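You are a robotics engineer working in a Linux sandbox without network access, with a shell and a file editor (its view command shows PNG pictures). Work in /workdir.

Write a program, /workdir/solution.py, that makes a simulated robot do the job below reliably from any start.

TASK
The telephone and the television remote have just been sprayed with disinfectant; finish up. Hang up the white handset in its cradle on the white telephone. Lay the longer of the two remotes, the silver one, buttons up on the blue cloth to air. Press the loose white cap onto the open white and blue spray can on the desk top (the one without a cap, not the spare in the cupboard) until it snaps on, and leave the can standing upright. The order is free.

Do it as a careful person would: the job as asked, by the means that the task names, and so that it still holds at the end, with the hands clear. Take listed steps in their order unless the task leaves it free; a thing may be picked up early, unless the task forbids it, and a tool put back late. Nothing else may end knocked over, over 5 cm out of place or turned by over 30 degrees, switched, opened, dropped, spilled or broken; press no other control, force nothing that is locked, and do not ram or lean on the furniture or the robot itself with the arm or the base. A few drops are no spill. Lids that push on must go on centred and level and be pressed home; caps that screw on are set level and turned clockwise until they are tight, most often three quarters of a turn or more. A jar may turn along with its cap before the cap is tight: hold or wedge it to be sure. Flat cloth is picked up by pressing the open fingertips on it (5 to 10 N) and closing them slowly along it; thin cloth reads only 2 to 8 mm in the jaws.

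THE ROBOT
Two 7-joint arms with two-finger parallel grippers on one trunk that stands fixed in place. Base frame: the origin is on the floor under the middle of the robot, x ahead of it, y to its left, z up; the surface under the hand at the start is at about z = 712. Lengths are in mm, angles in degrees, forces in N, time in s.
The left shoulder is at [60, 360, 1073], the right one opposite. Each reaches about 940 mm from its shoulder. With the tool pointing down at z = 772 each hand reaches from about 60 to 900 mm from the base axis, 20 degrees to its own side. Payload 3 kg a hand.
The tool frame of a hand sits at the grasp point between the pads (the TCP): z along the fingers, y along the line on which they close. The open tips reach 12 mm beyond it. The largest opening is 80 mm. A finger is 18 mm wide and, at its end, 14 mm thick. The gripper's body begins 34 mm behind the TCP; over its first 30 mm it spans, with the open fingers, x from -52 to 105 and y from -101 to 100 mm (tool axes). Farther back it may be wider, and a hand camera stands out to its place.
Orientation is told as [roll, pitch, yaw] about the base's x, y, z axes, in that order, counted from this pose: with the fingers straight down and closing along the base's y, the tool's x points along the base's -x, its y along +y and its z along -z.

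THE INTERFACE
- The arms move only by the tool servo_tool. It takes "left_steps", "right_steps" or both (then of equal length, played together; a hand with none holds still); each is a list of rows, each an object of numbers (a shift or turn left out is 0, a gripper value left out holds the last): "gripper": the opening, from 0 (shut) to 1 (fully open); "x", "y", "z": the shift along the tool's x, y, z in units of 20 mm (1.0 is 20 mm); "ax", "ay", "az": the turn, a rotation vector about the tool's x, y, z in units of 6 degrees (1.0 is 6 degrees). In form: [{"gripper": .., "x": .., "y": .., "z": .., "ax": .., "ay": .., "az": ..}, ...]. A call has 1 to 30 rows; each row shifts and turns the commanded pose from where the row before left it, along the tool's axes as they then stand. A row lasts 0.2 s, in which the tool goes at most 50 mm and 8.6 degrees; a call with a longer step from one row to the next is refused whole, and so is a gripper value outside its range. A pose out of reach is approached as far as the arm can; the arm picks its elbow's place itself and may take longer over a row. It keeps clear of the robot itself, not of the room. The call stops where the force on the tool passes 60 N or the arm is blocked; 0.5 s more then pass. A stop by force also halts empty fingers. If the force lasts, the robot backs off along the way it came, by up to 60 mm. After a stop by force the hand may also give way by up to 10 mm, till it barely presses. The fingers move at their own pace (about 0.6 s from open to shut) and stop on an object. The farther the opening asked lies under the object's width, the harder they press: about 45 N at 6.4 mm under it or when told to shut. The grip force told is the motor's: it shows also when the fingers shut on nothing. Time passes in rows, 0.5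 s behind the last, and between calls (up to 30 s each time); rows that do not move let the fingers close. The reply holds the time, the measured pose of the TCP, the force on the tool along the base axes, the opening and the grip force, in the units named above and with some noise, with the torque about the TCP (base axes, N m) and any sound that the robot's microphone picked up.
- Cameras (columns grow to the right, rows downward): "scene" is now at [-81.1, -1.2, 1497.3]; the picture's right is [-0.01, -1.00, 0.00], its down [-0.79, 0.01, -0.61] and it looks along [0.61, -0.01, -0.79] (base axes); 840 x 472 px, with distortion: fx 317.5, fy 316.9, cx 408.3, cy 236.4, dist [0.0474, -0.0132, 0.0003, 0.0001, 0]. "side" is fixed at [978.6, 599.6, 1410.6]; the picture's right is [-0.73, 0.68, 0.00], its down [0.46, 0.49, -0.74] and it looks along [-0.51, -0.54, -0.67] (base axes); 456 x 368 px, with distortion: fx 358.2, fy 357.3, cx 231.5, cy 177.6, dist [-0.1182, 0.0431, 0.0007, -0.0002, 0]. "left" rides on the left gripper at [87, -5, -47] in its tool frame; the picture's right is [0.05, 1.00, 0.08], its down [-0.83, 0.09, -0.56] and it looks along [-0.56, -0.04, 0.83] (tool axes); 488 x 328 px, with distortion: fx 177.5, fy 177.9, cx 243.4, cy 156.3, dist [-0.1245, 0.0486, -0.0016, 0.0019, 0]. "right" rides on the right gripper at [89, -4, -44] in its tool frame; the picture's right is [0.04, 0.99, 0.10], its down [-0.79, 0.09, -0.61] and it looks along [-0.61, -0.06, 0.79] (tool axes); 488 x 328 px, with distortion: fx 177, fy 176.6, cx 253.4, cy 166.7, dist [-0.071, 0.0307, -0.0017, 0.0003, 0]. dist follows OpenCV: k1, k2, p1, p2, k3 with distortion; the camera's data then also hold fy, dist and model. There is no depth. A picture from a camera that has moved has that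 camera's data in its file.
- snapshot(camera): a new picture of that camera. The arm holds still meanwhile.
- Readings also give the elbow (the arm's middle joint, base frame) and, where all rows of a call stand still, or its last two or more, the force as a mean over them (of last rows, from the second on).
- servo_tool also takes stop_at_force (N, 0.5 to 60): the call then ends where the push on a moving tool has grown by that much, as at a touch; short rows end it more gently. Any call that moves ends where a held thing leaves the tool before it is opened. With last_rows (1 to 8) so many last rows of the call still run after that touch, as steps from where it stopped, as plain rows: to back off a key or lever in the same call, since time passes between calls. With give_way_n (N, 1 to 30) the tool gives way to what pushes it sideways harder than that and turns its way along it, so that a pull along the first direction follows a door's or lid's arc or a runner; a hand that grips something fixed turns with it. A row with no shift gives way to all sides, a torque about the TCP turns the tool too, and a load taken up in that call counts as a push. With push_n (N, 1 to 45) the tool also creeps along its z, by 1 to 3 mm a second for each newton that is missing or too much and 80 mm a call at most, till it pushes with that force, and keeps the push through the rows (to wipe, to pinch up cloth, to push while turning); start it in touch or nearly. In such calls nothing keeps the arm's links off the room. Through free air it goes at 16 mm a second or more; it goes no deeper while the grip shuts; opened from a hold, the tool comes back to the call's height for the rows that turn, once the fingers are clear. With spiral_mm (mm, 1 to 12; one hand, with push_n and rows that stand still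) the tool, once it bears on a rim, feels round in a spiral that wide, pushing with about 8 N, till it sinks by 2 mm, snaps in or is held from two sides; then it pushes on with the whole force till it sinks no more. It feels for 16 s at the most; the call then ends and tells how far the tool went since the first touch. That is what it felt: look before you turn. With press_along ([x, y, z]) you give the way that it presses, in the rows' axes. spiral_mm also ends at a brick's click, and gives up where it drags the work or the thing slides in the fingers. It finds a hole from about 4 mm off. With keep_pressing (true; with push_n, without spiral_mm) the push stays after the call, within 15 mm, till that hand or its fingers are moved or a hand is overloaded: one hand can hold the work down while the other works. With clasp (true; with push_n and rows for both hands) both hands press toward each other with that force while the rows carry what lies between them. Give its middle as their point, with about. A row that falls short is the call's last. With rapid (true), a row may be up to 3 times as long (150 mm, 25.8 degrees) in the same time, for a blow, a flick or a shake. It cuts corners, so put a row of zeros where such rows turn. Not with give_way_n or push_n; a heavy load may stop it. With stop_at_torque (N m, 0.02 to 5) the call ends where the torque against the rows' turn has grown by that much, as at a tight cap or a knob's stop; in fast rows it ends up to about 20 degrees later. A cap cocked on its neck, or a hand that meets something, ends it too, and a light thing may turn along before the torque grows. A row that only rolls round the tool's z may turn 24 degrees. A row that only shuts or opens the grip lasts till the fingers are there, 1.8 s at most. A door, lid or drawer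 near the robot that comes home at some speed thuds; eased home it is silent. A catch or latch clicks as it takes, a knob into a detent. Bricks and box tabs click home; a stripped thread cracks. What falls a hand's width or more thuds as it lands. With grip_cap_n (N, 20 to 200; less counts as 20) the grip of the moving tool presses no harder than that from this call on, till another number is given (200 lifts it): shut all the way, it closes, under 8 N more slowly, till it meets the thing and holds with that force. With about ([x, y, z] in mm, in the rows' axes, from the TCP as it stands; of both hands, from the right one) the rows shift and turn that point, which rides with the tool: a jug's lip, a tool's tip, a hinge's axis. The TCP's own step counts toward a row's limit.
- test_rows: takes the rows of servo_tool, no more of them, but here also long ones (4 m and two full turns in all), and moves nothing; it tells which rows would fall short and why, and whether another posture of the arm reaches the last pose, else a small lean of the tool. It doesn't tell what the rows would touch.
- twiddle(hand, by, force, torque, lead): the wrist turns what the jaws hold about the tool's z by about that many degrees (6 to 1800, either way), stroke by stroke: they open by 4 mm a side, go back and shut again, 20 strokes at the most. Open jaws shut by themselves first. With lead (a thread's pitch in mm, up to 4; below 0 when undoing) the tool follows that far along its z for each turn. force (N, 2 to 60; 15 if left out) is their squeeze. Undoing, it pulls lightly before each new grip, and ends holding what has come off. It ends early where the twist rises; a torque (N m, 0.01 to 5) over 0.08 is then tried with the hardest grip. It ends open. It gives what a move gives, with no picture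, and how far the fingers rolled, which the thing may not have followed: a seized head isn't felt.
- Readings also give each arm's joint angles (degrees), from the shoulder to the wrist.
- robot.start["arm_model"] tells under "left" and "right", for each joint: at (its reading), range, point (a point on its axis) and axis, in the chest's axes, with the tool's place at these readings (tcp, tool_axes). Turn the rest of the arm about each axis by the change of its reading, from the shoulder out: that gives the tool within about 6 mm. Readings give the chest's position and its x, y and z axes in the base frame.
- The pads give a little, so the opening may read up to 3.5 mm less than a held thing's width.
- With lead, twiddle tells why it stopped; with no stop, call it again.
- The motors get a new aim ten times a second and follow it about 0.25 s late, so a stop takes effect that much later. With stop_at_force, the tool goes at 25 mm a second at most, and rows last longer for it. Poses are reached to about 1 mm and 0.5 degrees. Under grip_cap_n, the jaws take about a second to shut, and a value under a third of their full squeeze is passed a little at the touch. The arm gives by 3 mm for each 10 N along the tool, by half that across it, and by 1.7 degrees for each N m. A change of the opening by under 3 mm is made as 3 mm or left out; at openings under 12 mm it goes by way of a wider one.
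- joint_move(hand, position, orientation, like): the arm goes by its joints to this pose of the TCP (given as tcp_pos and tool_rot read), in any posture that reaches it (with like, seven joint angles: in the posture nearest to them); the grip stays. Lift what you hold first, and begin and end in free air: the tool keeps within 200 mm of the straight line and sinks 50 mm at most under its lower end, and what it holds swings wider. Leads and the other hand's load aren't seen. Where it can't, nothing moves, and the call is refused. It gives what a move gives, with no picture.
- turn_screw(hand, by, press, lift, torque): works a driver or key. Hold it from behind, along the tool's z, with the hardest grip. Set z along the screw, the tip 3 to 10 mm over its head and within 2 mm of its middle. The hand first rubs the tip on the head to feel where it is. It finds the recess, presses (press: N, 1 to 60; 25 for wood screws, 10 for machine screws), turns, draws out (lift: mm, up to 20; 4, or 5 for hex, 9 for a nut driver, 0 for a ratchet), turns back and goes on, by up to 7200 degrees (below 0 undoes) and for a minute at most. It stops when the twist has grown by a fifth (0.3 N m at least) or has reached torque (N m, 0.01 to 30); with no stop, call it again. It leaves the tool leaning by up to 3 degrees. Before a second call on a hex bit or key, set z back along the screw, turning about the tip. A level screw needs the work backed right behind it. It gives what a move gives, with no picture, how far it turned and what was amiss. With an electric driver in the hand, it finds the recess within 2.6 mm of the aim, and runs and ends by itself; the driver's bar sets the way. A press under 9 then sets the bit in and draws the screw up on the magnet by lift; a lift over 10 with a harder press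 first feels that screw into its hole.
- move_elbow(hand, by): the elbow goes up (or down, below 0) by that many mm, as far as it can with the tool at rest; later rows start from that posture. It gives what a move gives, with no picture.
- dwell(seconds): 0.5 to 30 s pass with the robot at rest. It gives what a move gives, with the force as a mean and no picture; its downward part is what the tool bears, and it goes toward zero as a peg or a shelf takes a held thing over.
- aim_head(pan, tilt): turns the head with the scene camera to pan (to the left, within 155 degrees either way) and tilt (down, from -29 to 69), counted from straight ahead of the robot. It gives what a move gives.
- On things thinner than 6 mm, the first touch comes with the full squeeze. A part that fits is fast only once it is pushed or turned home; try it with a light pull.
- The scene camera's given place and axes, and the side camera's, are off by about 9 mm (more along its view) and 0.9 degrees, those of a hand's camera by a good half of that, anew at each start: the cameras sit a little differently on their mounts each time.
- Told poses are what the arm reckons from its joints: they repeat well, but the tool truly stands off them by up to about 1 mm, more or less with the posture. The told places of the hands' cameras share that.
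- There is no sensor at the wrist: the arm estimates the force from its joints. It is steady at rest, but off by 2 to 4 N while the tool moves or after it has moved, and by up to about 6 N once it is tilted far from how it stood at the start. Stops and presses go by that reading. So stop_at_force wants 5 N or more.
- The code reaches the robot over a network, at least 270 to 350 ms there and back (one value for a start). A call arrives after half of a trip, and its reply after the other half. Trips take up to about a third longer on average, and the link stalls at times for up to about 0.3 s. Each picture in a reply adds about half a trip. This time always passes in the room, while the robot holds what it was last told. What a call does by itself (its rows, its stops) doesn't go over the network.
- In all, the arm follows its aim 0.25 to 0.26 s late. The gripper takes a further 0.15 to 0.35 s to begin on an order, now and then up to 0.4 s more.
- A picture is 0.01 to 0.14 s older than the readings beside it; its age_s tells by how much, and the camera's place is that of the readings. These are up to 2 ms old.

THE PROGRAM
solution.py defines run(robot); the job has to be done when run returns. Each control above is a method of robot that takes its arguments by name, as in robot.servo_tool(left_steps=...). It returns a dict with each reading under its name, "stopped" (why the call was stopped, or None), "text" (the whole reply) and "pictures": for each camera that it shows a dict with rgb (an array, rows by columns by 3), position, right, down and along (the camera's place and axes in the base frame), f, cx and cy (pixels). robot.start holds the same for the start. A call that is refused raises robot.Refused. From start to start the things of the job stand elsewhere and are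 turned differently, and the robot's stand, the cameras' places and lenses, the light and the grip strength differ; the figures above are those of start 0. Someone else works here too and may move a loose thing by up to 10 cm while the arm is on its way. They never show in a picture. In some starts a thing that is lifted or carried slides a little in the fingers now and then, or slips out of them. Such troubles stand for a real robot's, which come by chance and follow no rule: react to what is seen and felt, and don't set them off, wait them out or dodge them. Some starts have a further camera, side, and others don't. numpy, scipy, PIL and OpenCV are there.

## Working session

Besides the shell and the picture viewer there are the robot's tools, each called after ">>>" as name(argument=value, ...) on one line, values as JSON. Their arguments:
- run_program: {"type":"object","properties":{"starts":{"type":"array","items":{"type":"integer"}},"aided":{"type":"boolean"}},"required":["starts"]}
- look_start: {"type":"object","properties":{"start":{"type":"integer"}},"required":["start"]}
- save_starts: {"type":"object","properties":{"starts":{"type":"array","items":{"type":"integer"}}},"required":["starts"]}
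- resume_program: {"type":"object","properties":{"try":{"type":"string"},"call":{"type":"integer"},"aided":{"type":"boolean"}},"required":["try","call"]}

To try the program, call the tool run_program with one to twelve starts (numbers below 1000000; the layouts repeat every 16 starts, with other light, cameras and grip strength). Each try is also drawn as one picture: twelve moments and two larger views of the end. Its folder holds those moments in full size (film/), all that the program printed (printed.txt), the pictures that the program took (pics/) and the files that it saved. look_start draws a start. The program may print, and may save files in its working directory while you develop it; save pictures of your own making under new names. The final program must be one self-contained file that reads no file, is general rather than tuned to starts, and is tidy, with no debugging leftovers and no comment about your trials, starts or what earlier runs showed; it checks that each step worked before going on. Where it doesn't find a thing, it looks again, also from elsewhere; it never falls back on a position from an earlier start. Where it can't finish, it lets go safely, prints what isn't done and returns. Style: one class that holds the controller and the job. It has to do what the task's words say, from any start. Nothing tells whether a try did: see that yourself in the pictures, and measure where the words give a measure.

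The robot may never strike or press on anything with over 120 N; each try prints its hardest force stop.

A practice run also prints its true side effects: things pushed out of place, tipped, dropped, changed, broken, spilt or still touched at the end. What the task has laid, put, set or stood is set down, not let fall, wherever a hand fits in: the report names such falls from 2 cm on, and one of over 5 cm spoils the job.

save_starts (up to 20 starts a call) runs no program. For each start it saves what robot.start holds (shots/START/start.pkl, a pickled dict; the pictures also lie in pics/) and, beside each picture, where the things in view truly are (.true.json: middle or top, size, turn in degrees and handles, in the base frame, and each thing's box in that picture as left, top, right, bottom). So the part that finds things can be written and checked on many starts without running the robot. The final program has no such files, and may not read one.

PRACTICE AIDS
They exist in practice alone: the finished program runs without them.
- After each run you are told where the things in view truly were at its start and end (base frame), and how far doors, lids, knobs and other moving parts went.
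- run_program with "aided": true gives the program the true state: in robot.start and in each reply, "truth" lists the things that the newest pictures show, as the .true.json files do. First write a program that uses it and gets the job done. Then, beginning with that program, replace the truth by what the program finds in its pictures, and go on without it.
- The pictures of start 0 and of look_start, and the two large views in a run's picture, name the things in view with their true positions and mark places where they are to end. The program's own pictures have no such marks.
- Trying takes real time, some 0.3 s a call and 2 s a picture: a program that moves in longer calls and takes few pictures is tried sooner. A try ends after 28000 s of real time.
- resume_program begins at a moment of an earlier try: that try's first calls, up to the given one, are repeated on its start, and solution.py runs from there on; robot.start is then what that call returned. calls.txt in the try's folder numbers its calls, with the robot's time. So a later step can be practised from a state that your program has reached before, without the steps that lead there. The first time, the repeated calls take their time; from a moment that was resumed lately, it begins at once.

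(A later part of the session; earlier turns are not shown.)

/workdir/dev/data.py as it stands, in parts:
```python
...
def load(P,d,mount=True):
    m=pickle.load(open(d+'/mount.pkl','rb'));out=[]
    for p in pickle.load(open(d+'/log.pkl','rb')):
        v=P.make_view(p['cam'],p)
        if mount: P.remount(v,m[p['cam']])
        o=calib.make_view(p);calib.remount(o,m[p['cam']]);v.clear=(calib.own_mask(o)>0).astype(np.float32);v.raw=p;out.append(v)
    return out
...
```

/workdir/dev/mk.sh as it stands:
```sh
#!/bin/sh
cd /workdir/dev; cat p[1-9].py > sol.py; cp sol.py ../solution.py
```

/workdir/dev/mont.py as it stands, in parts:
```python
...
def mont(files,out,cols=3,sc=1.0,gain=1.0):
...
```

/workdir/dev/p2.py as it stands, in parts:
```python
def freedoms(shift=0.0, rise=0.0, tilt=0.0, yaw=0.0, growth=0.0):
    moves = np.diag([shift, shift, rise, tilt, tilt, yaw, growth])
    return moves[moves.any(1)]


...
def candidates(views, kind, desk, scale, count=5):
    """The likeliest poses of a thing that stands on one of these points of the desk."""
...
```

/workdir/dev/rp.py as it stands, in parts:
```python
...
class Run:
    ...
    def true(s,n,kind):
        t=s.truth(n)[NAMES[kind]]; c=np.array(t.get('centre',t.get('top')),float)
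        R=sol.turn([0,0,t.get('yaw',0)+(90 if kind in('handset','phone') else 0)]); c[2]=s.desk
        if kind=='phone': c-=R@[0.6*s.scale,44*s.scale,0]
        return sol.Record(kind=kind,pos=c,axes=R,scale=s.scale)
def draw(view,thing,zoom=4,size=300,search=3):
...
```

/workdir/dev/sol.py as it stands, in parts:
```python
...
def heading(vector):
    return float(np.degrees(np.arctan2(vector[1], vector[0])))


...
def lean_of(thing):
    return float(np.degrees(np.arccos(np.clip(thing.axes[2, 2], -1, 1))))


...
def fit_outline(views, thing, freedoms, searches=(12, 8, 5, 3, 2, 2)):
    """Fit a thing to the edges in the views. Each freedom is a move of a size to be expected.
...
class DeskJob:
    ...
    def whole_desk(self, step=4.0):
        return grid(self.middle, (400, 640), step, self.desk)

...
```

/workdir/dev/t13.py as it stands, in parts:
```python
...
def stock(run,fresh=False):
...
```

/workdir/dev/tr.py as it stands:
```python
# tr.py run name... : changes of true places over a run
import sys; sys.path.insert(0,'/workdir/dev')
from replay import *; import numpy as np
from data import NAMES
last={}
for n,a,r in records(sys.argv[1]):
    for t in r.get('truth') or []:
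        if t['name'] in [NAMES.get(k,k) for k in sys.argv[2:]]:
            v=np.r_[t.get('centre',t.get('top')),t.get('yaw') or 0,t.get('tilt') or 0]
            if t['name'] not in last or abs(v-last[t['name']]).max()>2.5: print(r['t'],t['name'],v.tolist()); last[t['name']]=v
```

>>> run_program(starts=[144,145,147,149,150,155], aided=true)

```text
start 144: the program ran to its end; ended at 926 s after 457 calls; force stops 0; side effects: handset tipped; handset was dropped, not set down; tv remote was dropped, not set down; tv remote lies mostly off the cloth; television remote was let fall 13 cm into its place; picture: runs/021_start144/film.png
truly, at the start (base frame, mm): telephone handset middle [572.0, 95.0, 733.0], turned -55.0 degrees; telephone cradle top [665.0, 323.0, 744.0], turned -91.0 degrees; television remote middle [349.0, -193.0, 723.0], turned 175.0 degrees; blue screen cloth middle [379.0, 176.0, 715.0], its own corners [[455.0, 250.0, 716.0], [309.0, 252.0, 715.0], [307.0, 107.0, 715.0], [451.0, 105.0, 715.0]], 100% lying open; disinfectant spray can middle [635.0, -61.0, 792.0], turned -64.0 degrees; disinfectant spray button middle [635.0, -61.0, 881.0], slid to -0.0 (shut 0.0, open 2.0); green fogger cap middle [439.0, 17.0, 838.0], turned -122.0 degrees; order sheet middle [575.0, -309.0, 712.0], its own corners [[675.0, -175.0, 712.0], [471.0, -179.0, 712.0], [475.0, -443.0, 712.0], [680.0, -439.0, 712.0]], 100% lying open; black cleaner cap middle [424.0, -404.0, 869.0], turned 174.0 degrees; telephone redial key middle [615.0, 261.0, 746.0], slid to -0.0 (shut 0.0, open 2.0); television remote last channel button middle [406.0, -198.0, 735.0], slid to -0.0 (shut 0.0, open 1.0); telephone flash key middle [615.0, 231.0, 746.0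], slid to -0.0 (shut 0.0, open 2.0); green fogger can middle [439.0, 17.0, 774.0], turned -122.0 degrees; telephone star key middle [642.0, 265.0, 746.0], slid to -0.0 (shut 0.0, open 2.0); coiled handset cord middle [471.0, 164.0, 723.0]; telephone number zero key middle [641.0, 246.0, 746.0], slid to -0.0 (shut 0.0, open 2.0)
truly, at the end (base frame, mm): telephone handset middle [540.0, 102.0, 740.0], turned 13.0 degrees; telephone cradle top [665.0, 323.0, 744.0], turned -91.0 degrees; television remote middle [371.0, 35.0, 723.0], turned -144.0 degrees; blue screen cloth middle [378.0, 178.0, 716.0], its own corners [[456.0, 253.0, 716.0], [310.0, 256.0, 715.0], [304.0, 109.0, 715.0], [450.0, 107.0, 714.0]], 100% lying open; disinfectant spray can middle [635.0, -61.0, 792.0], turned -64.0 degrees; black cleaner cap middle [424.0, -404.0, 869.0], turned 174.0 degrees; stereo power button middle [489.0, 694.0, 797.0], slid to -0.0 (shut 0.0, open 2.0); stereo source button middle [519.0, 694.0, 797.0], slid to -0.0 (shut 0.0, open 2.0); stereo tuning knob middle [505.0, 748.0, 807.0], turned to 0.0 degrees (shut 0.0, open 270.0); black screen cleaner can middle [424.0, -404.0, 785.0], turned 174.0 degrees; second binder clip lever middle [459.0, -614.0, 733.0], turned to -0.0 degrees (shut 0.0, open 38.0); black dish middle [478.0, -614.0, 733.0], turned 179.0 degrees; binder clip middle [458.0, -609.0, 725.0], turned 5.0 degrees; first binder clip lever middle [497.0, -614.0, 733.0], turned to -0.0 degrees (shut 0.0, open 38.0)
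truly, parts that move: disinfectant spray button slides from 0 (shut) to 2 (open) mm: -0 at the start, -0 to -0 on the way, -0 at the end; telephone redial key slides from 0 (shut) to 2 (open) mm: -0 at the start, -0 to -0 on the way, -0 at the end; television remote last channel button slides from 0 (shut) to 1 (open) mm: -0 at the start, -0 to -0 on the way, -0 at the end; telephone flash key slides from 0 (shut) to 2 (open) mm: -0 at the start, -0 to -0 on the way, -0 at the end; telephone star key slides from 0 (shut) to 2 (open) mm: -0 at the start, -0 to -0 on the way, -0 at the end; telephone number zero key slides from 0 (shut) to 2 (open) mm: -0 at the start, -0 to -0 on the way, -0 at the end; television remote number zero button slides from 0 (shut) to 1 (open) mm: -0 at the start, -0 to -0 on the way, -0 at the end; card case lid turns from 0 (shut) to 115 (open) degrees: -0 at the start, -0 to -0 on the way, -0 at the end
Trouble: dropped
Trouble: neither hand has a free way to move the handset
Trouble: neither hand has a free way to move the handset
Trouble: neither hand has a free way to move the handset
Trouble: neither hand has a free way to move the handset
Trouble: neither hand has a free way to move the handset
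Trouble: neither hand has a free way to move the handset
handset False
Trouble: dropped
Trouble: neither hand has a free way to move the remote
Trouble: neither hand has a free way to move the remote
Trouble: neither hand has a free way to move the remote
Trouble: neither hand has a free way to move the remote
Trouble: neither hand has a free way to move the remote
Trouble: neither hand has a free way to move the remote
remote False

start 145: the program crashed; ended at 566 s after 264 calls; force stops 0; side effects: handset tipped; handset was dropped, not set down; tv remote lies mostly off the cloth; picture: runs/021_start145/film.png
truly, at the start (base frame, mm): telephone handset middle [636.0, 125.0, 708.0], turned 136.0 degrees; telephone cradle top [647.0, 380.0, 719.0], turned -86.0 degrees; television remote middle [390.0, -123.0, 698.0], turned -11.0 degrees; blue screen cloth middle [380.0, 214.0, 691.0], its own corners [[448.0, 292.0, 691.0], [305.0, 282.0, 690.0], [316.0, 140.0, 690.0], [456.0, 151.0, 690.0]], 100% lying open; disinfectant spray can middle [586.0, -31.0, 766.0], turned -129.0 degrees; disinfectant spray button middle [586.0, -31.0, 853.0], slid to -0.0 (shut 0.0, open 2.0); telephone redial key middle [603.0, 316.0, 721.0], slid to -0.0 (shut 0.0, open 2.0); telephone flash key middle [605.0, 286.0, 721.0], slid to -0.0 (shut 0.0, open 2.0); telephone star key middle [629.0, 322.0, 721.0], slid to -0.0 (shut 0.0, open 2.0); telephone number zero key middle [630.0, 303.0, 721.0], slid to -0.0 (shut 0.0, open 2.0); coiled handset cord middle [621.0, 277.0, 721.0]; telephone hash key middle [632.0, 284.0, 721.0], slid to -0.0 (shut 0.0, open 2.0); telephone number seven key middle [648.0, 323.0, 721.0], slid to -0.0 (shut 0.0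, open 2.0); telephone number eight key middle [649.0, 304.0, 721.0], slid to -0.0 (shut 0.0, open 2.0); telephone number nine key middle [650.0, 285.0, 721.0], slid to -0.0 (shut 0.0, open 2.0); telephone number four key middle [666.0, 324.0, 721.0], slid to -0.0 (shut 0.0, open 2.0)
truly, at the end (base frame, mm): telephone handset middle [765.0, 109.0, 708.0], turned 6.0 degrees; telephone cradle top [647.0, 380.0, 719.0], turned -86.0 degrees; television remote middle [394.0, -116.0, 698.0], turned -8.0 degrees; blue screen cloth middle [380.0, 214.0, 691.0], its own corners [[448.0, 292.0, 691.0], [305.0, 282.0, 690.0], [316.0, 140.0, 690.0], [456.0, 151.0, 690.0]], 100% lying open; disinfectant spray can middle [586.0, -31.0, 766.0], turned -129.0 degrees; black cleaner cap middle [471.0, -349.0, 841.0], turned 179.0 degrees; black screen cleaner can middle [471.0, -349.0, 759.0], turned 179.0 degrees; computer mouse middle [546.0, -430.0, 704.0], turned -80.0 degrees; black memory stick middle [507.0, -331.0, 693.0], turned -174.0 degrees; left mouse button middle [565.0, -413.0, 707.0], slid to -0.0 (shut 0.0, open 1.0); second binder clip lever middle [522.0, -551.0, 710.0], turned to -0.0 degrees (shut 0.0, open 38.0); stereo power button middle [445.0, 728.0, 771.0], slid to -0.0 (shut 0.0, open 2.0); right mouse button middle [569.0, -440.0, 707.0], slid to -0.0 (shut 0.0, open 1.0); card case lid middle [467.0, -244.0, 697.0], turned to -0.0 degrees (shut 0.0, open 115.0); stereo source button middle [474.0, 730.0, 771.0], slid to -0.0 (shut 0.0, open 2.0); binder clip middle [522.0, -546.0, 700.0], turned 10.0 degrees
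truly, parts that move: disinfectant spray button slides from 0 (shut) to 2 (open) mm: -0 at the start, -0 to -0 on the way, -0 at the end; telephone redial key slides from 0 (shut) to 2 (open) mm: -0 at the start, -0 to -0 on the way, -0 at the end; telephone flash key slides from 0 (shut) to 2 (open) mm: -0 at the start, -0 to -0 on the way, -0 at the end; telephone star key slides from 0 (shut) to 2 (open) mm: -0 at the start, -0 to -0 on the way, -0 at the end; telephone number zero key slides from 0 (shut) to 2 (open) mm: -0 at the start, -0 to -0 on the way, -0 at the end; telephone hash key slides from 0 (shut) to 2 (open) mm: -0 at the start, -0 to -0 on the way, -0 at the end; telephone number seven key slides from 0 (shut) to 2 (open) mm: -0 at the start, -0 to -0 on the way, -0 at the end; telephone number eight key slides from 0 (shut) to 2 (open) mm: -0 at the start, -0 to -0 on the way, -0 at the end
Trouble: dropped
Trouble: neither hand has a free way to move the handset
Trouble: neither hand has a free way to move the handset
Trouble: neither hand has a free way to move the handset
Trouble: neither hand has a free way to move the handset
Trouble: neither hand has a free way to move the handset
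Trouble: neither hand has a free way to move the handset
handset False
Trouble: the remote slipped out of the fingers
Traceback (most recent call last):
  File "solution.py", line 23, in run
    for k in KINDS: print(k,j.keep_trying(partial(j.work_on,k),5+DROPS))
                            ~~~~~~~~~~~~~^^^^^^^^^^^^^^^^^^^^^^^^^^^^^^
  File "/workdir/dev/sol.py", line 840, in keep_trying
    if step(troubled):
       ~~~~^^^^^^^^^^
  File "/workdir/dev/sol.py", line 1261, in work_on
    self.locate(kind, base)
    ~~~~~~~~~~~^^^^^^^^^^^^
  File "/workdir/dev/sol.py", line 1108, in locate
    views, aim = self.views_of(last.pos), last.pos
                 ~~~~~~~~~~~~~^^^^^^^^^^
  File "/workdir/dev/sol.py", line 988, in views_of
    views = [self.hand_view(hand, point, swing) for swing in (110, 30, -60)]
             ~~~~~~~~~~~~~~^^^^^^^^^^^^^^^^^^^^
  File "/workdir/dev/sol.py", line 981, in hand_view
    self.travel(hand, drawn_in(hand, at_height(above, self.travel_height() + 15), EASY_STRETCH + 20))
    ~~~~~~~~~~~^^^^^^^^^^^^^^^^^^^^^^^^^^^^^^^^^^^^^^^^^^^^^^^^^^^^^^^^^^^^^^^^^^^^^^^^^^^^^^^^^^^^^^
  File "/workdir/dev/sol.py", line 914, in travel
    self.move(hand, drawn_in(hand, goal))
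    ~~~~~~~~~^^^^^^^^^^^^^^^^^^^^^^^^^^^^
  File "solution.py", line 15, in fake
    self.move=move; load=self.give_up_load(); self.set_opening(h,load.opening); self.call('dwell',seconds=1.5)
                         ~~~~~~~~~~~~~~~~~^^
  File "/workdir/dev/sol.py", line 1349, in give_up_load
    self.things[load.held.kind] = carried(self.pose(load.hand), load.held)
                                                    ^^^^^^^^^
AttributeError: 'NoneType' object has no attribute 'hand'

start 147: the program ran to its end; ended at 1090 s after 498 calls; force stops 0; side effects: tv remote was dropped, not set down; tv remote lies mostly off the cloth; television remote was let fall 17 cm into its place; picture: runs/021_start147/film.png
truly, at the start (base frame, mm): telephone handset middle [757.0, -174.0, 738.0], turned -105.0 degrees; telephone cradle top [668.0, 325.0, 745.0], turned -89.0 degrees; television remote middle [371.0, -177.0, 724.0], turned -162.0 degrees; blue screen cloth middle [384.0, 165.0, 716.0], its own corners [[458.0, 243.0, 716.0], [310.0, 239.0, 716.0], [314.0, 93.0, 716.0], [460.0, 96.0, 715.0]], 100% lying open; disinfectant spray can middle [582.0, -136.0, 794.0], turned -20.0 degrees; disinfectant spray button middle [582.0, -136.0, 884.0], slid to -0.0 (shut 0.0, open 2.0); black cleaner cap middle [450.0, -421.0, 872.0], turned 176.0 degrees; order sheet middle [601.0, -319.0, 713.0], its own corners [[699.0, -180.0, 713.0], [492.0, -189.0, 713.0], [503.0, -457.0, 713.0], [711.0, -448.0, 713.0]], 100% lying open; telephone redial key middle [620.0, 260.0, 747.0], slid to -0.0 (shut 0.0, open 2.0); telephone flash key middle [621.0, 229.0, 747.0], slid to -0.0 (shut 0.0, open 2.0); green fogger cap middle [453.0, 22.0, 840.0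], turned -128.0 degrees; telephone star key middle [647.0, 265.0, 747.0], slid to -0.0 (shut 0.0, open 2.0); telephone number zero key middle [648.0, 245.0, 747.0], slid to -0.0 (shut 0.0, open 2.0); telephone number seven key middle [667.0, 265.0, 747.0], slid to -0.0 (shut 0.0, open 2.0); telephone hash key middle [648.0, 226.0, 747.0], slid to -0.0 (shut 0.0, open 2.0); telephone number eight key middle [667.0, 246.0, 747.0], slid to -0.0 (shut 0.0, open 2.0)
truly, at the end (base frame, mm): telephone handset middle [757.0, -174.0, 738.0], turned -105.0 degrees; telephone cradle top [668.0, 325.0, 745.0], turned -89.0 degrees; television remote middle [383.0, 2.0, 735.0], turned 155.0 degrees; blue screen cloth middle [384.0, 167.0, 718.0], its own corners [[458.0, 244.0, 716.0], [310.0, 240.0, 716.0], [319.0, 103.0, 716.0], [459.0, 96.0, 715.0]], 96% lying open; disinfectant spray can middle [582.0, -136.0, 794.0], turned -20.0 degrees; black cleaner cap middle [450.0, -421.0, 872.0], turned 176.0 degrees; stereo power button middle [477.0, 694.0, 799.0], slid to -0.0 (shut 0.0, open 2.0); stereo source button middle [508.0, 695.0, 799.0], slid to -0.0 (shut 0.0, open 2.0); stereo tuning knob middle [491.0, 749.0, 809.0], turned to 0.0 degrees (shut 0.0, open 270.0); black screen cleaner can middle [450.0, -421.0, 786.0], turned 176.0 degrees; second binder clip lever middle [492.0, -632.0, 735.0], turned to -0.0 degrees (shut 0.0, open 38.0)
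truly, parts that move: disinfectant spray button slides from 0 (shut) to 2 (open) mm: -0 at the start, -0 to -0 on the way, -0 at the end; telephone redial key slides from 0 (shut) to 2 (open) mm: -0 at the start, -0 to -0 on the way, -0 at the end; telephone flash key slides from 0 (shut) to 2 (open) mm: -0 at the start, -0 to -0 on the way, -0 at the end; telephone star key slides from 0 (shut) to 2 (open) mm: -0 at the start, -0 to -0 on the way, -0 at the end; telephone number zero key slides from 0 (shut) to 2 (open) mm: -0 at the start, -0 to -0 on the way, -0 at the end; telephone number seven key slides from 0 (shut) to 2 (open) mm: -0 at the start, -0 to -0 on the way, -0 at the end; telephone hash key slides from 0 (shut) to 2 (open) mm: -0 at the start, -0 to -0 on the way, -0 at the end; telephone number eight key slides from 0 (shut) to 2 (open) mm: -0 at the start, -0 to -0 on the way, -0 at the end
Trouble: the handset is not to be seen
Trouble: the handset is not to be seen
Trouble: the handset is not to be seen
Trouble: the handset is not to be seen
Trouble: the handset is not to be seen
Trouble: the handset is not to be seen
Trouble: the handset is not to be seen
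handset False
Trouble: dropped
Trouble: the remote is not to be seen
Trouble: the remote is not to be seen
Trouble: the remote is not to be seen
Trouble: the remote is not to be seen
Trouble: the remote is not to be seen
Trouble: the remote is not to be seen
remote False

start 149: the program ran to its end; ended at 1163 s after 510 calls; force stops 0; side effects: spray/cap on the floor; handset was dropped, not set down; tv remote was dropped, not set down; tv remote lies mostly off the cloth; television remote was let fall 15 cm into its place; picture: runs/021_start149/film.png
truly, at the start (base frame, mm): telephone handset middle [492.0, 81.0, 720.0], turned 10.0 degrees; telephone cradle top [618.0, 307.0, 731.0], turned -85.0 degrees; television remote middle [348.0, -214.0, 710.0], turned -178.0 degrees; blue screen cloth middle [351.0, 135.0, 703.0], its own corners [[419.0, 215.0, 703.0], [275.0, 203.0, 702.0], [288.0, 60.0, 702.0], [430.0, 73.0, 702.0]], 100% lying open; disinfectant spray can middle [660.0, -12.0, 778.0], turned -111.0 degrees; disinfectant spray button middle [660.0, -12.0, 866.0], slid to -0.0 (shut 0.0, open 2.0); green fogger cap middle [413.0, -10.0, 823.0], turned 179.0 degrees; green fogger can middle [413.0, -10.0, 761.0], turned 179.0 degrees; television remote last channel button middle [405.0, -212.0, 722.0], slid to -0.0 (shut 0.0, open 1.0); stereo remote next track button middle [352.0, -84.0, 719.0], slid to -0.0 (shut 0.0, open 1.0); stereo remote back button middle [348.0, -102.0, 719.0], slid to -0.0 (shut 0.0, open 1.0); stereo remote middle [368.0, -97.0, 709.0], turned 168.0 degrees; stereo remote stop button middle [334.0, -80.0, 719.0], slid to -0.0 (shut 0.0, open 1.0); stereo remote play button middle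 [330.0, -98.0, 719.0], slid to -0.0 (shut 0.0, open 1.0); telephone redial key middle [576.0, 241.0, 732.0], slid to -0.0 (shut 0.0, open 2.0); black cleaner cap middle [451.0, -431.0, 854.0], turned 180.0 degrees
truly, at the end (base frame, mm): telephone handset middle [564.0, 203.0, 752.0], turned -78.0 degrees; telephone cradle top [618.0, 307.0, 731.0], turned -85.0 degrees; television remote middle [338.0, -1.0, 722.0], turned -122.0 degrees; blue screen cloth middle [351.0, 135.0, 702.0], its own corners [[419.0, 215.0, 703.0], [275.0, 202.0, 702.0], [288.0, 61.0, 702.0], [430.0, 74.0, 702.0]], 100% lying open; disinfectant spray can middle [660.0, -12.0, 778.0], turned -111.0 degrees; black cleaner cap middle [451.0, -431.0, 854.0], turned 180.0 degrees; stereo power button middle [410.0, 655.0, 783.0], slid to -0.0 (shut 0.0, open 2.0); stereo tuning knob middle [420.0, 709.0, 793.0], turned to 0.0 degrees (shut 0.0, open 270.0); stereo source button middle [440.0, 657.0, 783.0], slid to -0.0 (shut 0.0, open 2.0); stereo disc lid middle [532.0, 676.0, 784.0], turned to -0.0 degrees (shut 0.0, open 100.0); black screen cleaner can middle [451.0, -431.0, 771.0], turned 180.0 degrees; music disc middle [531.0, 684.0, 775.0], turned -145.0 degrees
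truly, parts that move: disinfectant spray button slides from 0 (shut) to 2 (open) mm: -0 at the start, -0 to -0 on the way, -0 at the end; television remote last channel button slides from 0 (shut) to 1 (open) mm: -0 at the start, -0 to -0 on the way, -0 at the end; stereo remote next track button slides from 0 (shut) to 1 (open) mm: -0 at the start, -0 to -0 on the way, -0 at the end; stereo remote back button slides from 0 (shut) to 1 (open) mm: -0 at the start, -0 to -0 on the way, -0 at the end; stereo remote stop button slides from 0 (shut) to 1 (open) mm: -0 at the start, -0 to -0 on the way, -0 at the end; stereo remote play button slides from 0 (shut) to 1 (open) mm: -0 at the start, -0 to -0 on the way, -0 at the end; telephone redial key slides from 0 (shut) to 2 (open) mm: -0 at the start, -0 to -0 on the way, -0 at the end; television remote channel down button slides from 0 (shut) to 1 (open) mm: -0 at the start, -0 to -0 on the way, -0 at the end
Trouble: dropped
Trouble: the handset is not to be seen
Trouble: the handset is not to be seen
Trouble: the handset is not to be seen
Trouble: the handset is not to be seen
Trouble: the handset is not to be seen
Trouble: the handset is not to be seen
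handset False
Trouble: dropped
Trouble: the remote is not to be seen
Trouble: the remote is not to be seen
Trouble: the remote is not to be seen
Trouble: the remote is not to be seen
Trouble: the remote is not to be seen
Trouble: the remote is not to be seen
remote False

start 150: the program crashed; ended at 718 s after 331 calls; force stops 0; side effects: handset was dropped, not set down; tv remote lies mostly off the cloth; television remote was let fall 4 cm into its place; picture: runs/021_start150/film.png
truly, at the start (base frame, mm): telephone handset middle [815.0, 66.0, 804.0], turned -119.0 degrees; telephone cradle top [906.0, 279.0, 817.0], turned -92.0 degrees; television remote middle [562.0, -265.0, 793.0], turned -170.0 degrees; blue screen cloth middle [588.0, 122.0, 785.0], its own corners [[672.0, 203.0, 783.0], [513.0, 207.0, 784.0], [509.0, 47.0, 784.0], [668.0, 43.0, 784.0]], 99% lying open; disinfectant spray can middle [898.0, -63.0, 869.0], turned 120.0 degrees; black cleaner cap middle [629.0, -518.0, 954.0], turned 173.0 degrees; television remote volume down button middle [520.0, -284.0, 806.0], slid to -0.0 (shut 0.0, open 1.0); television remote channel down button middle [516.0, -262.0, 806.0], slid to -0.0 (shut 0.0, open 1.0); television remote volume up button middle [501.0, -288.0, 806.0], slid to -0.0 (shut 0.0, open 1.0); television remote last channel button middle [624.0, -254.0, 806.0], slid to -0.0 (shut 0.0, open 1.0); green fogger cap middle [653.0, -51.0, 919.0], turned -178.0 degrees; television remote channel up button middle [497.0, -265.0, 806.0], slid to -0.0 (shut 0.0, open 1.0); television remote power button middle [476.0, -293.0, 806.0], slid to -0.0 (shut 0.0, open 1.0); television remote mute button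 middle [472.0, -269.0, 806.0], slid to -0.0 (shut 0.0, open 1.0); black screen cleaner can middle [629.0, -518.0, 861.0], turned 173.0 degrees; coiled handset cord middle [691.0, 213.0, 794.0]
truly, at the end (base frame, mm): telephone handset middle [865.0, 188.0, 842.0], turned -91.0 degrees; telephone cradle top [906.0, 280.0, 817.0], turned -92.0 degrees; television remote middle [564.0, -278.0, 793.0], turned -157.0 degrees; blue screen cloth middle [588.0, 122.0, 785.0], its own corners [[674.0, 200.0, 783.0], [513.0, 207.0, 785.0], [508.0, 47.0, 784.0], [668.0, 44.0, 784.0]], 100% lying open; disinfectant spray can middle [898.0, -63.0, 869.0], turned 120.0 degrees; television remote number six button middle [558.0, -265.0, 806.0], slid to -0.0 (shut 0.0, open 1.0); television remote number nine button middle [576.0, -257.0, 806.0], slid to -0.0 (shut 0.0, open 1.0); television remote number five button middle [564.0, -278.0, 806.0], slid to -0.0 (shut 0.0, open 1.0); television remote number eight button middle [582.0, -271.0, 806.0], slid to -0.0 (shut 0.0, open 1.0); television remote number three button middle [540.0, -273.0, 806.0], slid to -0.0 (shut 0.0, open 1.0); television remote number two button middle [546.0, -286.0, 806.0], slid to -0.0 (shut 0.0, open 1.0); television remote number four button middle [570.0, -292.0, 806.0], slid to -0.0 (shut 0.0, open 1.0); television remote number seven button middle [588.0, -284.0, 806.0], slid to -0.0 (shut 0.0, open 1.0); television remote number zero button middle [600.0, -263.0, 806.0], slid to -0.0 (shut 0.0, open 1.0); television remote number one button middle [551.0, -299.0, 806.0], slid to -0.0 (shut 0.0, open 1.0); television remote channel down button middle [518.0, -285.0, 806.0], slid to -0.0 (shut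 0.0, open 1.0)
truly, parts that move: television remote volume down button slides from 0 (shut) to 1 (open) mm: -0 at the start, -0 to -0 on the way, -0 at the end; television remote channel down button slides from 0 (shut) to 1 (open) mm: -0 at the start, -0 to -0 on the way, -0 at the end; television remote volume up button slides from 0 (shut) to 1 (open) mm: -0 at the start, -0 to -0 on the way, -0 at the end; television remote last channel button slides from 0 (shut) to 1 (open) mm: -0 at the start, -0 to -0 on the way, -0 at the end; television remote channel up button slides from 0 (shut) to 1 (open) mm: -0 at the start, -0 to -0 on the way, -0 at the end; television remote power button slides from 0 (shut) to 1 (open) mm: -0 at the start, -0 to -0 on the way, -0 at the end; television remote mute button slides from 0 (shut) to 1 (open) mm: -0 at the start, -0 to -0 on the way, -0 at the end; card case lid turns from 0 (shut) to 115 (open) degrees: -0 at the start, -0 to -0 on the way, -0 at the end

    self.carry_over(goal, rim + 35, cord_pull)
    ~~~~~~~~~~~~~~~^^^^^^^^^^^^^^^^^^^^^^^^^^^
  File "solution.py", line 19, in carry_over
    super().carry_over(goal,clearance,cord_pull)
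    ~~~~~~~~~~~~~~~~~~^^^^^^^^^^^^^^^^^^^^^^^^^^
  File "/workdir/dev/sol.py", line 1423, in carry_over
    self.move(hand, at_height(start, z), step=20)
    ~~~~~~~~~^^^^^^^^^^^^^^^^^^^^^^^^^^^^^^^^^^^^
  File "solution.py", line 17, in fake
    return move(h,g,step,touch)
  File "/workdir/dev/sol.py", line 891, in move
    if self.steer(hand, goal, step, touch):
       ~~~~~~~~~~^^^^^^^^^^^^^^^^^^^^^^^^^
  File "/workdir/dev/sol.py", line 879, in steer
    self.call("servo_tool", **{f"{hand}_steps": rows[first:first + 30]},
    ~~~~~~~~~^^^^^^^^^^^^^^^^^^^^^^^^^^^^^^^^^^^^^^^^^^^^^^^^^^^^^^^^^^^
              **({"stop_at_force": touch} if touch else {}))
              ^^^^^^^^^^^^^^^^^^^^^^^^^^^^^^^^^^^^^^^^^^^^^^
  File "/workdir/dev/sol.py", line 860, in call
    raise RuntimeError(f"the {kind} slipped out of the fingers")
RuntimeError: the remote slipped out of the fingers

During handling of the above exception, another exception occurred:

Traceback (most recent call last):
  File "solution.py", line 23, in run
    for k in KINDS: print(k,j.keep_trying(partial(j.work_on,k),5+DROPS))
                            ~~~~~~~~~~~~~^^^^^^^^^^^^^^^^^^^^^^^^^^^^^^
  File "/workdir/dev/sol.py", line 846, in keep_trying
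    self.withdraw()
    ~~~~~~~~~~~~~^^
  File "/workdir/dev/sol.py", line 950, in withdraw
    action()
    ~~~~~~^^
  File "/workdir/dev/sol.py", line 919, in park
    self.rise(hand)
    ~~~~~~~~~^^^^^^
  File "/workdir/dev/sol.py", line 908, in rise
    self.move(hand, at_height(self.pose(hand), self.travel_height()), step=30)
    ~~~~~~~~~^^^^^^^^^^^^^^^^^^^^^^^^^^^^^^^^^^^^^^^^^^^^^^^^^^^^^^^^^^^^^^^^^
  File "solution.py", line 15, in fake
    self.move=move; load=self.give_up_load(); self.set_opening(h,load.opening); self.call('dwell',seconds=1.5)
                         ~~~~~~~~~~~~~~~~~^^
  File "/workdir/dev/sol.py", line 1349, in give_up_load
    self.things[load.held.kind] = carried(self.pose(load.hand), load.held)
                                                    ^^^^^^^^^
AttributeError: 'NoneType' object has no attribute 'hand'

start 155: the program ran to its end; ended at 1063 s after 489 calls; force stops 0; side effects: handset tipped; spray/cap on the floor; tv remote was dropped, not set down; handset was dropped, not set down; television remote was let fall 14 cm into its place; picture: runs/021_start155/film.png
truly, at the start (base frame, mm): telephone handset middle [756.0, -56.0, 740.0], turned 106.0 degrees; telephone cradle top [759.0, 191.0, 751.0], turned -96.0 degrees; television remote middle [353.0, -327.0, 730.0], turned 74.0 degrees; blue screen cloth middle [457.0, 66.0, 722.0], its own corners [[540.0, 135.0, 722.0], [392.0, 148.0, 721.0], [378.0, 2.0, 721.0], [525.0, -12.0, 721.0]], 100% lying open; disinfectant spray can middle [787.0, -194.0, 800.0], turned -42.0 degrees; disinfectant spray button middle [787.0, -194.0, 890.0], slid to -0.0 (shut 0.0, open 2.0); telephone redial key middle [704.0, 133.0, 753.0], slid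 to -0.0 (shut 0.0, open 2.0); telephone flash key middle [701.0, 102.0, 753.0], slid to -0.0 (shut 0.0, open 2.0); telephone star key middle [731.0, 134.0, 753.0], slid to -0.0 (shut 0.0, open 2.0); telephone number zero key middle [729.0, 115.0, 753.0], slid to -0.0 (shut 0.0, open 2.0); telephone hash key middle [727.0, 95.0, 753.0], slid to -0.0 (shut 0.0, open 2.0); telephone number seven key middle [750.0, 132.0, 753.0], slid to -0.0 (shut 0.0, open 2.0); telephone number nine key middle [747.0, 93.0, 753.0], slid to -0.0 (shut 0.0, open 2.0); coiled handset cord middle [751.0, 93.0, 751.0]; black cleaner cap middle [454.0, -527.0, 878.0], turned 169.0 degrees; telephone number four key middle [770.0, 131.0, 753.0], slid to -0.0 (shut 0.0, open 2.0)
truly, at the end (base frame, mm): telephone handset middle [850.0, -65.0, 740.0], turned -27.0 degrees; telephone cradle top [759.0, 191.0, 751.0], turned -96.0 degrees; television remote middle [477.0, -51.0, 744.0], turned 56.0 degrees; blue screen cloth middle [457.0, 66.0, 722.0], its own corners [[540.0, 135.0, 722.0], [392.0, 148.0, 722.0], [379.0, 2.0, 721.0], [526.0, -11.0, 721.0]], 100% lying open; disinfectant spray can middle [787.0, -194.0, 800.0], turned -42.0 degrees; black cleaner cap middle [454.0, -527.0, 878.0], turned 169.0 degrees; black screen cleaner can middle [454.0, -527.0, 792.0], turned 169.0 degrees; stereo power button middle [611.0, 582.0, 805.0], slid to -0.0 (shut 0.0, open 2.0)
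truly, parts that move: disinfectant spray button slides from 0 (shut) to 2 (open) mm: -0 at the start, -0 to -0 on the way, -0 at the end; telephone redial key slides from 0 (shut) to 2 (open) mm: -0 at the start, -0 to -0 on the way, -0 at the end; telephone flash key slides from 0 (shut) to 2 (open) mm: -0 at the start, -0 to -0 on the way, -0 at the end; telephone star key slides from 0 (shut) to 2 (open) mm: -0 at the start, -0 to -0 on the way, -0 at the end; telephone number zero key slides from 0 (shut) to 2 (open) mm: -0 at the start, -0 to -0 on the way, -0 at the end; telephone hash key slides from 0 (shut) to 2 (open) mm: -0 at the start, -0 to -0 on the way, -0 at the end; telephone number seven key slides from 0 (shut) to 2 (open) mm: -0 at the start, -0 to -0 on the way, -0 at the end; telephone number nine key slides from 0 (shut) to 2 (open) mm: -0 at the start, -0 to -0 on the way, -0 at the end
Trouble: dropped
Trouble: neither hand has a free way to move the handset
Trouble: neither hand has a free way to move the handset
Trouble: neither hand has a free way to move the handset
Trouble: neither hand has a free way to move the handset
Trouble: neither hand has a free way to move the handset
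Trouble: neither hand has a free way to move the handset
handset False
Trouble: dropped
Trouble: the remote is not to be seen
Trouble: the remote is not to be seen
Trouble: the remote is not to be seen
Trouble: the remote is not to be seen
Trouble: the remote is not to be seen
Trouble: the remote is not to be seen
remote False
```

```bash
cd /workdir && sh dev/mk.sh && grep "^find handset\|^bearings" runs/021_start147/debug.txt | head -6; grep "^find handset\|^bearings" runs/016_start3/debug.txt | head; cd dev; python tr.py 021_start147 handset; cat > t20.py <<'E'
from t13 import *
run,kind=sys.argv[1:3]
j=stock(run,True); V=j.views; moves=freedoms(shift=10, rise=0.7, yaw=5)
fits=[fit_outline(V,g,moves) for g in candidates(V,kind,j.whole_desk(),j.scale,10)]
for f in fits: print(f.pos,round(heading(f.axes[:,0])),round(f.support,2),round(float(f.likeness),2))
r=Run(run); t=fit_outline(V,r.true(r.survey[-1],kind),freedoms(5,3,8,3)); print('true',t.pos,lean_of(t),t.support,t.axes[:,2].tolist())
ims=[draw(v,t,None,260) for v in V]; mont(ims,'v.png',5)
E
python t20.py 021_start147 handset
```

```text
find handset [([761.5, -175.8, 715.4], 0, 0.37, 0.6), ([667.5, 328.7, 713.4], 0, 0.35, 0.52)]
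find handset [([761.8, -175.8, 715.8], 0, 0.37, 0.61)]
bearings 714.1 1.011 {'green can': [450.0, 21.0, 714.0], 'can': [583.0, -135.0, 715.0], 'black can 0': [482.0, -627.0, 714.0], 'black can 1': [450.0, -435.0, 714.0], 'black can 2': [410.0, -475.0, 714.0]}
find handset [([761.9, -176.4, 715.7], 0, 0.34, 0.63)]
find handset [([761.8, -176.4, 715.9], 0, 0.34, 0.63)]
find handset [([761.9, -176.3, 715.8], 0, 0.34, 0.63)]
find handset [([769.5, -162.1, 711.7], 0, 0.77, 0.77), ([669.1, 330.7, 711.6], 0, 0.37, 0.5)]
find handset [([769.5, -162.1, 711.7], 0, 0.77, 0.79)]
bearings 711.7 1.011 {'can': [583.0, -135.0, 713.0], 'green can': [462.0, 25.0, 712.0], 'black can 0': [454.0, -427.0, 712.0], 'black can 1': [474.0, -527.0, 712.0], 'black can 2': [482.0, -607.0, 712.0]}
0.0 telephone handset [757.0, -174.0, 738.0, -105.0, 89.0]
[ 371.5 -178.2  713.6] 18 0.22 0.75
[ 762.  -175.8  715.7] 164 0.37 0.61
[363.  -70.9 713.8] -5 0.16 0.53
[674.3 331.8 714.3] 0 0.28 0.5
[ 591.  -410.5  713.3] 1 0.19 0.5
[587.6 286.3 713.7] 92 0.16 0.49
[672.6 223.1 714. ] 3 0.29 0.48
[272.9 260.2 713.9] 91 0.16 0.48
[280.4 430.6 713.9] 85 0.15 0.47
[748.4 269.3 713. ] 93 0.16 0.45
true [ 760.4 -175.9  718.3] 1.9999198188681326 0.40523311495780945 [0.0018227724736066399, 0.03485046274607025, 0.9993908758573365]
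```

View /workdir/dev/v.png

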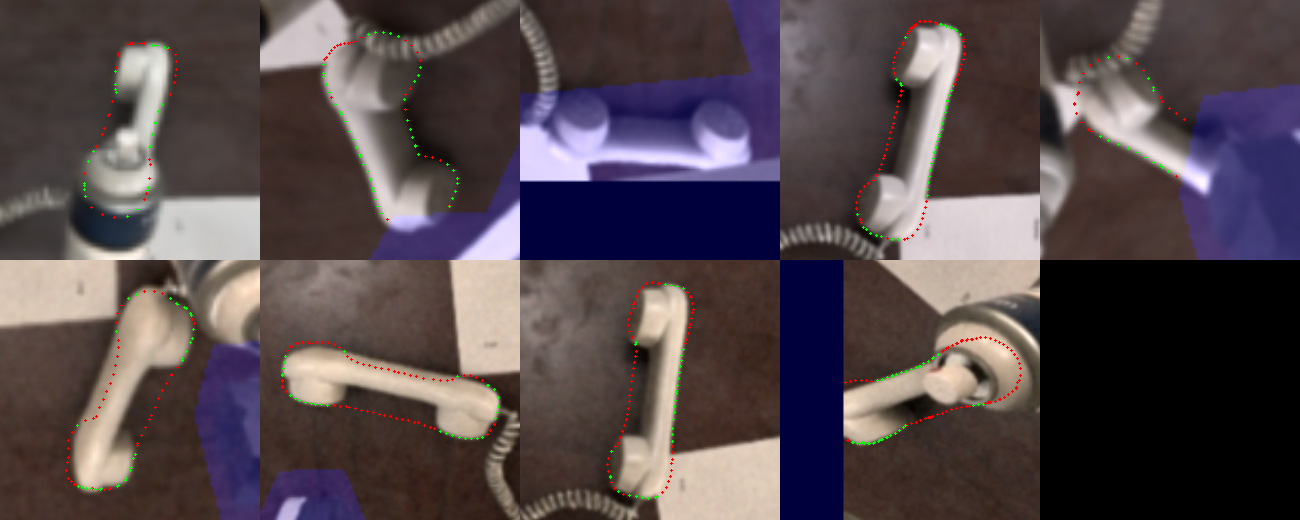

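>>> save_starts(starts=[1000,1001,1002,1003,1004,1005,1006,1007,1008,1009,1010,1011,1012,1013,1014,1015,1016,1017,1018,1019])

```text
shots/1000: start.pkl, pics/000_scene.true.json, pics/000_right.true.json, pics/000_left.true.json, pics/000_side.true.json
shots/1001: start.pkl, pics/000_scene.true.json, pics/000_right.true.json, pics/000_left.true.json, pics/000_side.true.json
shots/1002: start.pkl, pics/000_scene.true.json, pics/000_right.true.json, pics/000_left.true.json, pics/000_side.true.json
shots/1003: start.pkl, pics/000_scene.true.json, pics/000_right.true.json, pics/000_left.true.json, pics/000_side.true.json
shots/1004: start.pkl, pics/000_scene.true.json, pics/000_right.true.json, pics/000_left.true.json, pics/000_side.true.json
shots/1005: start.pkl, pics/000_scene.true.json, pics/000_right.true.json, pics/000_left.true.json, pics/000_side.true.json
shots/1006: start.pkl, pics/000_scene.true.json, pics/000_right.true.json, pics/000_left.true.json, pics/000_side.true.json
shots/1007: start.pkl, pics/000_scene.true.json, pics/000_right.true.json, pics/000_left.true.json, pics/000_side.true.json
shots/1008: start.pkl, pics/000_scene.true.json, pics/000_right.true.json, pics/000_left.true.json, pics/000_side.true.json
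shots/1009: start.pkl, pics/000_scene.true.json, pics/000_right.true.json, pics/000_left.true.json, pics/000_side.true.json
shots/1010: start.pkl, pics/000_scene.true.json, pics/000_right.true.json, pics/000_left.true.json, pics/000_side.true.json
shots/1011: start.pkl, pics/000_scene.true.json, pics/000_right.true.json, pics/000_left.true.json, pics/000_side.true.json
shots/1012: start.pkl, pics/000_scene.true.json, pics/000_right.true.json, pics/000_left.true.json, pics/000_side.true.json
shots/1013: start.pkl, pics/000_scene.true.json, pics/000_right.true.json, pics/000_left.true.json, pics/000_side.true.json
shots/1014: start.pkl, pics/000_scene.true.json, pics/000_right.true.json, pics/000_left.true.json, pics/000_side.true.json
shots/1015: start.pkl, pics/000_scene.true.json, pics/000_right.true.json, pics/000_left.true.json, pics/000_side.true.json
shots/1016: start.pkl, pics/000_scene.true.json, pics/000_right.true.json, pics/000_left.true.json, pics/000_side.true.json
shots/1017: start.pkl, pics/000_scene.true.json, pics/000_right.true.json, pics/000_left.true.json, pics/000_side.true.json
shots/1018: start.pkl, pics/000_scene.true.json, pics/000_right.true.json, pics/000_left.true.json, pics/000_side.true.json
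shots/1019: start.pkl, pics/000_scene.true.json, pics/000_right.true.json, pics/000_left.true.json, pics/000_side.true.json
```

```bash
cd /workdir; ls shots/1000 shots/1000/pics; cat dev/data.py | head -40
```

```text
shots/1000:
pics
start.pkl

shots/1000/pics:
000_left.json
000_left.png
000_left.true.json
000_right.json
000_right.png
000_right.true.json
000_scene.json
000_scene.png
000_scene.true.json
000_side.json
000_side.png
000_side.true.json
import pickle,numpy as np,cv2,glob
import calib
np.set_printoptions(suppress=True,precision=2,linewidth=200)
NAMES=dict(cap='white spray cap',can='disinfectant spray can',handset='telephone handset',phone='telephone cradle',remote='television remote',cloth='blue screen cloth');NAMES['green can']='green fogger can';NAMES['black can']='black cleaner cap'
def load(P,d,mount=True):
    m=pickle.load(open(d+'/mount.pkl','rb'));out=[]
    for p in pickle.load(open(d+'/log.pkl','rb')):
        v=P.make_view(p['cam'],p)
        if mount: P.remount(v,m[p['cam']])
        o=calib.make_view(p);calib.remount(o,m[p['cam']]);v.clear=(calib.own_mask(o)>0).astype(np.float32);v.raw=p;out.append(v)
    return out
SETS=[1,2,3,4,5,6,8,9,11,12,14,15]
def true_thing(P,T,kind):
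    t=T[NAMES[kind]];desk=T['blue screen cloth']['centre'][2]-3;desk=min(T[NAMES[k]]['foot_top_z'][0] for k in('can','handset','cap') if NAMES[k] in T)
    s=(T[NAMES['can']]['foot_top_z'][1]-T[NAMES['can']]['foot_top_z'][0])/159
    c=np.array(t.get('centre',t.get('top')),float);yaw=t.get('yaw',0)+(90 if kind in('handset','phone') else 0);R=P.turn([0,0,yaw]);c[2]=desk
    if kind=='phone': c-=R@[0.6*s,44*s,0]
    if kind=='handset': c+=R@[1.5,0,0]
    return P.Record(kind=kind,pos=c,axes=R,scale=s)
```

>>> save_starts(starts=[1027,1043,1059,1075,1091,1107,1123,1139,1028,1044,1060,1076,1033,1049,1065,1025,1041,1057,1035,1051])

```text
shots/1027: start.pkl, pics/000_scene.true.json, pics/000_right.true.json, pics/000_left.true.json, pics/000_side.true.json
shots/1043: start.pkl, pics/000_scene.true.json, pics/000_right.true.json, pics/000_left.true.json, pics/000_side.true.json
shots/1059: start.pkl, pics/000_scene.true.json, pics/000_right.true.json, pics/000_left.true.json, pics/000_side.true.json
shots/1075: start.pkl, pics/000_scene.true.json, pics/000_right.true.json, pics/000_left.true.json, pics/000_side.true.json
shots/1091: start.pkl, pics/000_scene.true.json, pics/000_right.true.json, pics/000_left.true.json, pics/000_side.true.json
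shots/1107: start.pkl, pics/000_scene.true.json, pics/000_right.true.json, pics/000_left.true.json, pics/000_side.true.json
shots/1123: start.pkl, pics/000_scene.true.json, pics/000_right.true.json, pics/000_left.true.json, pics/000_side.true.json
shots/1139: start.pkl, pics/000_scene.true.json, pics/000_right.true.json, pics/000_left.true.json, pics/000_side.true.json
shots/1028: start.pkl, pics/000_scene.true.json, pics/000_right.true.json, pics/000_left.true.json, pics/000_side.true.json
shots/1044: start.pkl, pics/000_scene.true.json, pics/000_right.true.json, pics/000_left.true.json, pics/000_side.true.json
shots/1060: start.pkl, pics/000_scene.true.json, pics/000_right.true.json, pics/000_left.true.json, pics/000_side.true.json
shots/1076: start.pkl, pics/000_scene.true.json, pics/000_right.true.json, pics/000_left.true.json, pics/000_side.true.json
shots/1033: start.pkl, pics/000_scene.true.json, pics/000_right.true.json, pics/000_left.true.json, pics/000_side.true.json
shots/1049: start.pkl, pics/000_scene.true.json, pics/000_right.true.json, pics/000_left.true.json, pics/000_side.true.json
shots/1065: start.pkl, pics/000_scene.true.json, pics/000_right.true.json, pics/000_left.true.json, pics/000_side.true.json
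shots/1025: start.pkl, pics/000_scene.true.json, pics/000_right.true.json, pics/000_left.true.json, pics/000_side.true.json
shots/1041: start.pkl, pics/000_scene.true.json, pics/000_right.true.json, pics/000_left.true.json, pics/000_side.true.json
shots/1057: start.pkl, pics/000_scene.true.json, pics/000_right.true.json, pics/000_left.true.json, pics/000_side.true.json
shots/1035: start.pkl, pics/000_scene.true.json, pics/000_right.true.json, pics/000_left.true.json, pics/000_side.true.json
shots/1051: start.pkl, pics/000_scene.true.json, pics/000_right.true.json, pics/000_left.true.json, pics/000_side.true.json
```

```bash
cd /workdir && cat > dev/tilts.py <<'E'
import json,glob,collections
L=collections.defaultdict(list)
for d in sorted(glob.glob('/workdir/shots/*'),key=lambda d:int(d.split('/')[-1])):
    n=int(d.split('/')[-1]); T={}
    for f in glob.glob(d+'/pics/*.true.json'):
        J=json.load(open(f)); J=J if isinstance(J,list) else next(v for v in J.values() if isinstance(v,list) and v and isinstance(v[0],dict)) if any(isinstance(v,list) and v and isinstance(v[0],dict) for v in J.values()) else []
        for t in J: T[t['name']]=t
    odd=[(k.split()[-1],T[k].get('tilt')) for k in ('telephone handset','white spray cap','television remote','disinfectant spray can') if k in T and (T[k].get('tilt') or 0)>2]
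    h=T.get('telephone handset')
    L[n%16].append(f"{n}:{h and [int(x) for x in (*h['centre'],h['yaw'])]}{odd or ''}".replace(' ',''))
for k in sorted(L): print(k,*L[k])
E
python dev/tilts.py
```

```text
0 0:[572,95,733,-55] 16:[572,95,733,-55] 32:[573,95,733,-55] 1008:[572,95,733,-55]
1 1:[639,123,708,134] 17:[635,124,708,138] 1009:[642,120,708,133] 1025:[642,124,708,130] 1041:[640,122,708,134] 1057:[640,125,708,132]
2 2:[930,152,801,-15] 18:[911,145,801,-5] 34:[927,151,801,-11] 1010:[928,149,800,-20]
3 3:[767,-162,734,-104] 19:[746,-164,734,-104] 1011:[721,-121,734,-94] 1027:[780,-156,734,-100] 1043:[791,-162,734,-102] 1059:[780,-160,734,-103] 1075:[733,-138,734,-95] 1091:[790,-161,734,-102] 1107:[795,-167,734,-106] 1123:[774,-189,738,-110][('handset',89)] 1139:[804,-185,734,-118]
4 4:[877,-158,815,-151] 20:[877,-158,815,-151] 1012:[878,-159,815,-151] 1028:[877,-158,815,-151] 1044:[877,-158,815,-151] 1060:[877,-158,815,-151] 1076:[877,-158,815,-151]
5 5:[493,81,720,10] 21:[493,80,720,10] 1013:[493,81,720,10]
6 6:[815,66,804,-119] 22:[815,65,804,-119] 1014:[815,66,804,-119]
7 7:[743,-84,805,-35] 23:[743,-84,805,-35] 1015:[743,-84,805,-35]
8 8:[840,-147,826,166] 24:[840,-147,826,166] 1000:[840,-147,826,166] 1016:[840,-147,826,166]
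9 9:[810,-53,792,134] 25:[810,-53,792,134] 1001:[809,-52,792,135] 1017:[809,-52,792,136] 1033:[808,-51,792,136] 1049:[810,-53,792,134] 1065:[809,-52,792,135]
10 10:[659,146,748,-61] 26:[659,146,748,-61] 1002:[659,146,748,-61] 1018:[659,146,748,-61]
11 11:[756,-56,740,106] 27:[756,-56,740,106] 1003:[756,-56,740,106] 1019:[756,-57,740,105] 1035:[756,-56,740,107] 1051:[756,-57,740,106]
12 12:[843,89,799,128] 28:[844,88,799,128] 1004:[850,92,799,123]
13 13:[813,-15,819,-80] 29:[813,-15,819,-80] 1005:[814,-15,819,-80]
14 14:[774,58,819,0] 30:[774,58,819,0] 46:[774,58,819,0] 62:[774,58,819,0] 1006:[774,58,819,0]
15 15:[590,-100,710,0] 31:[590,-100,710,0] 1007:[590,-100,710,0]
```

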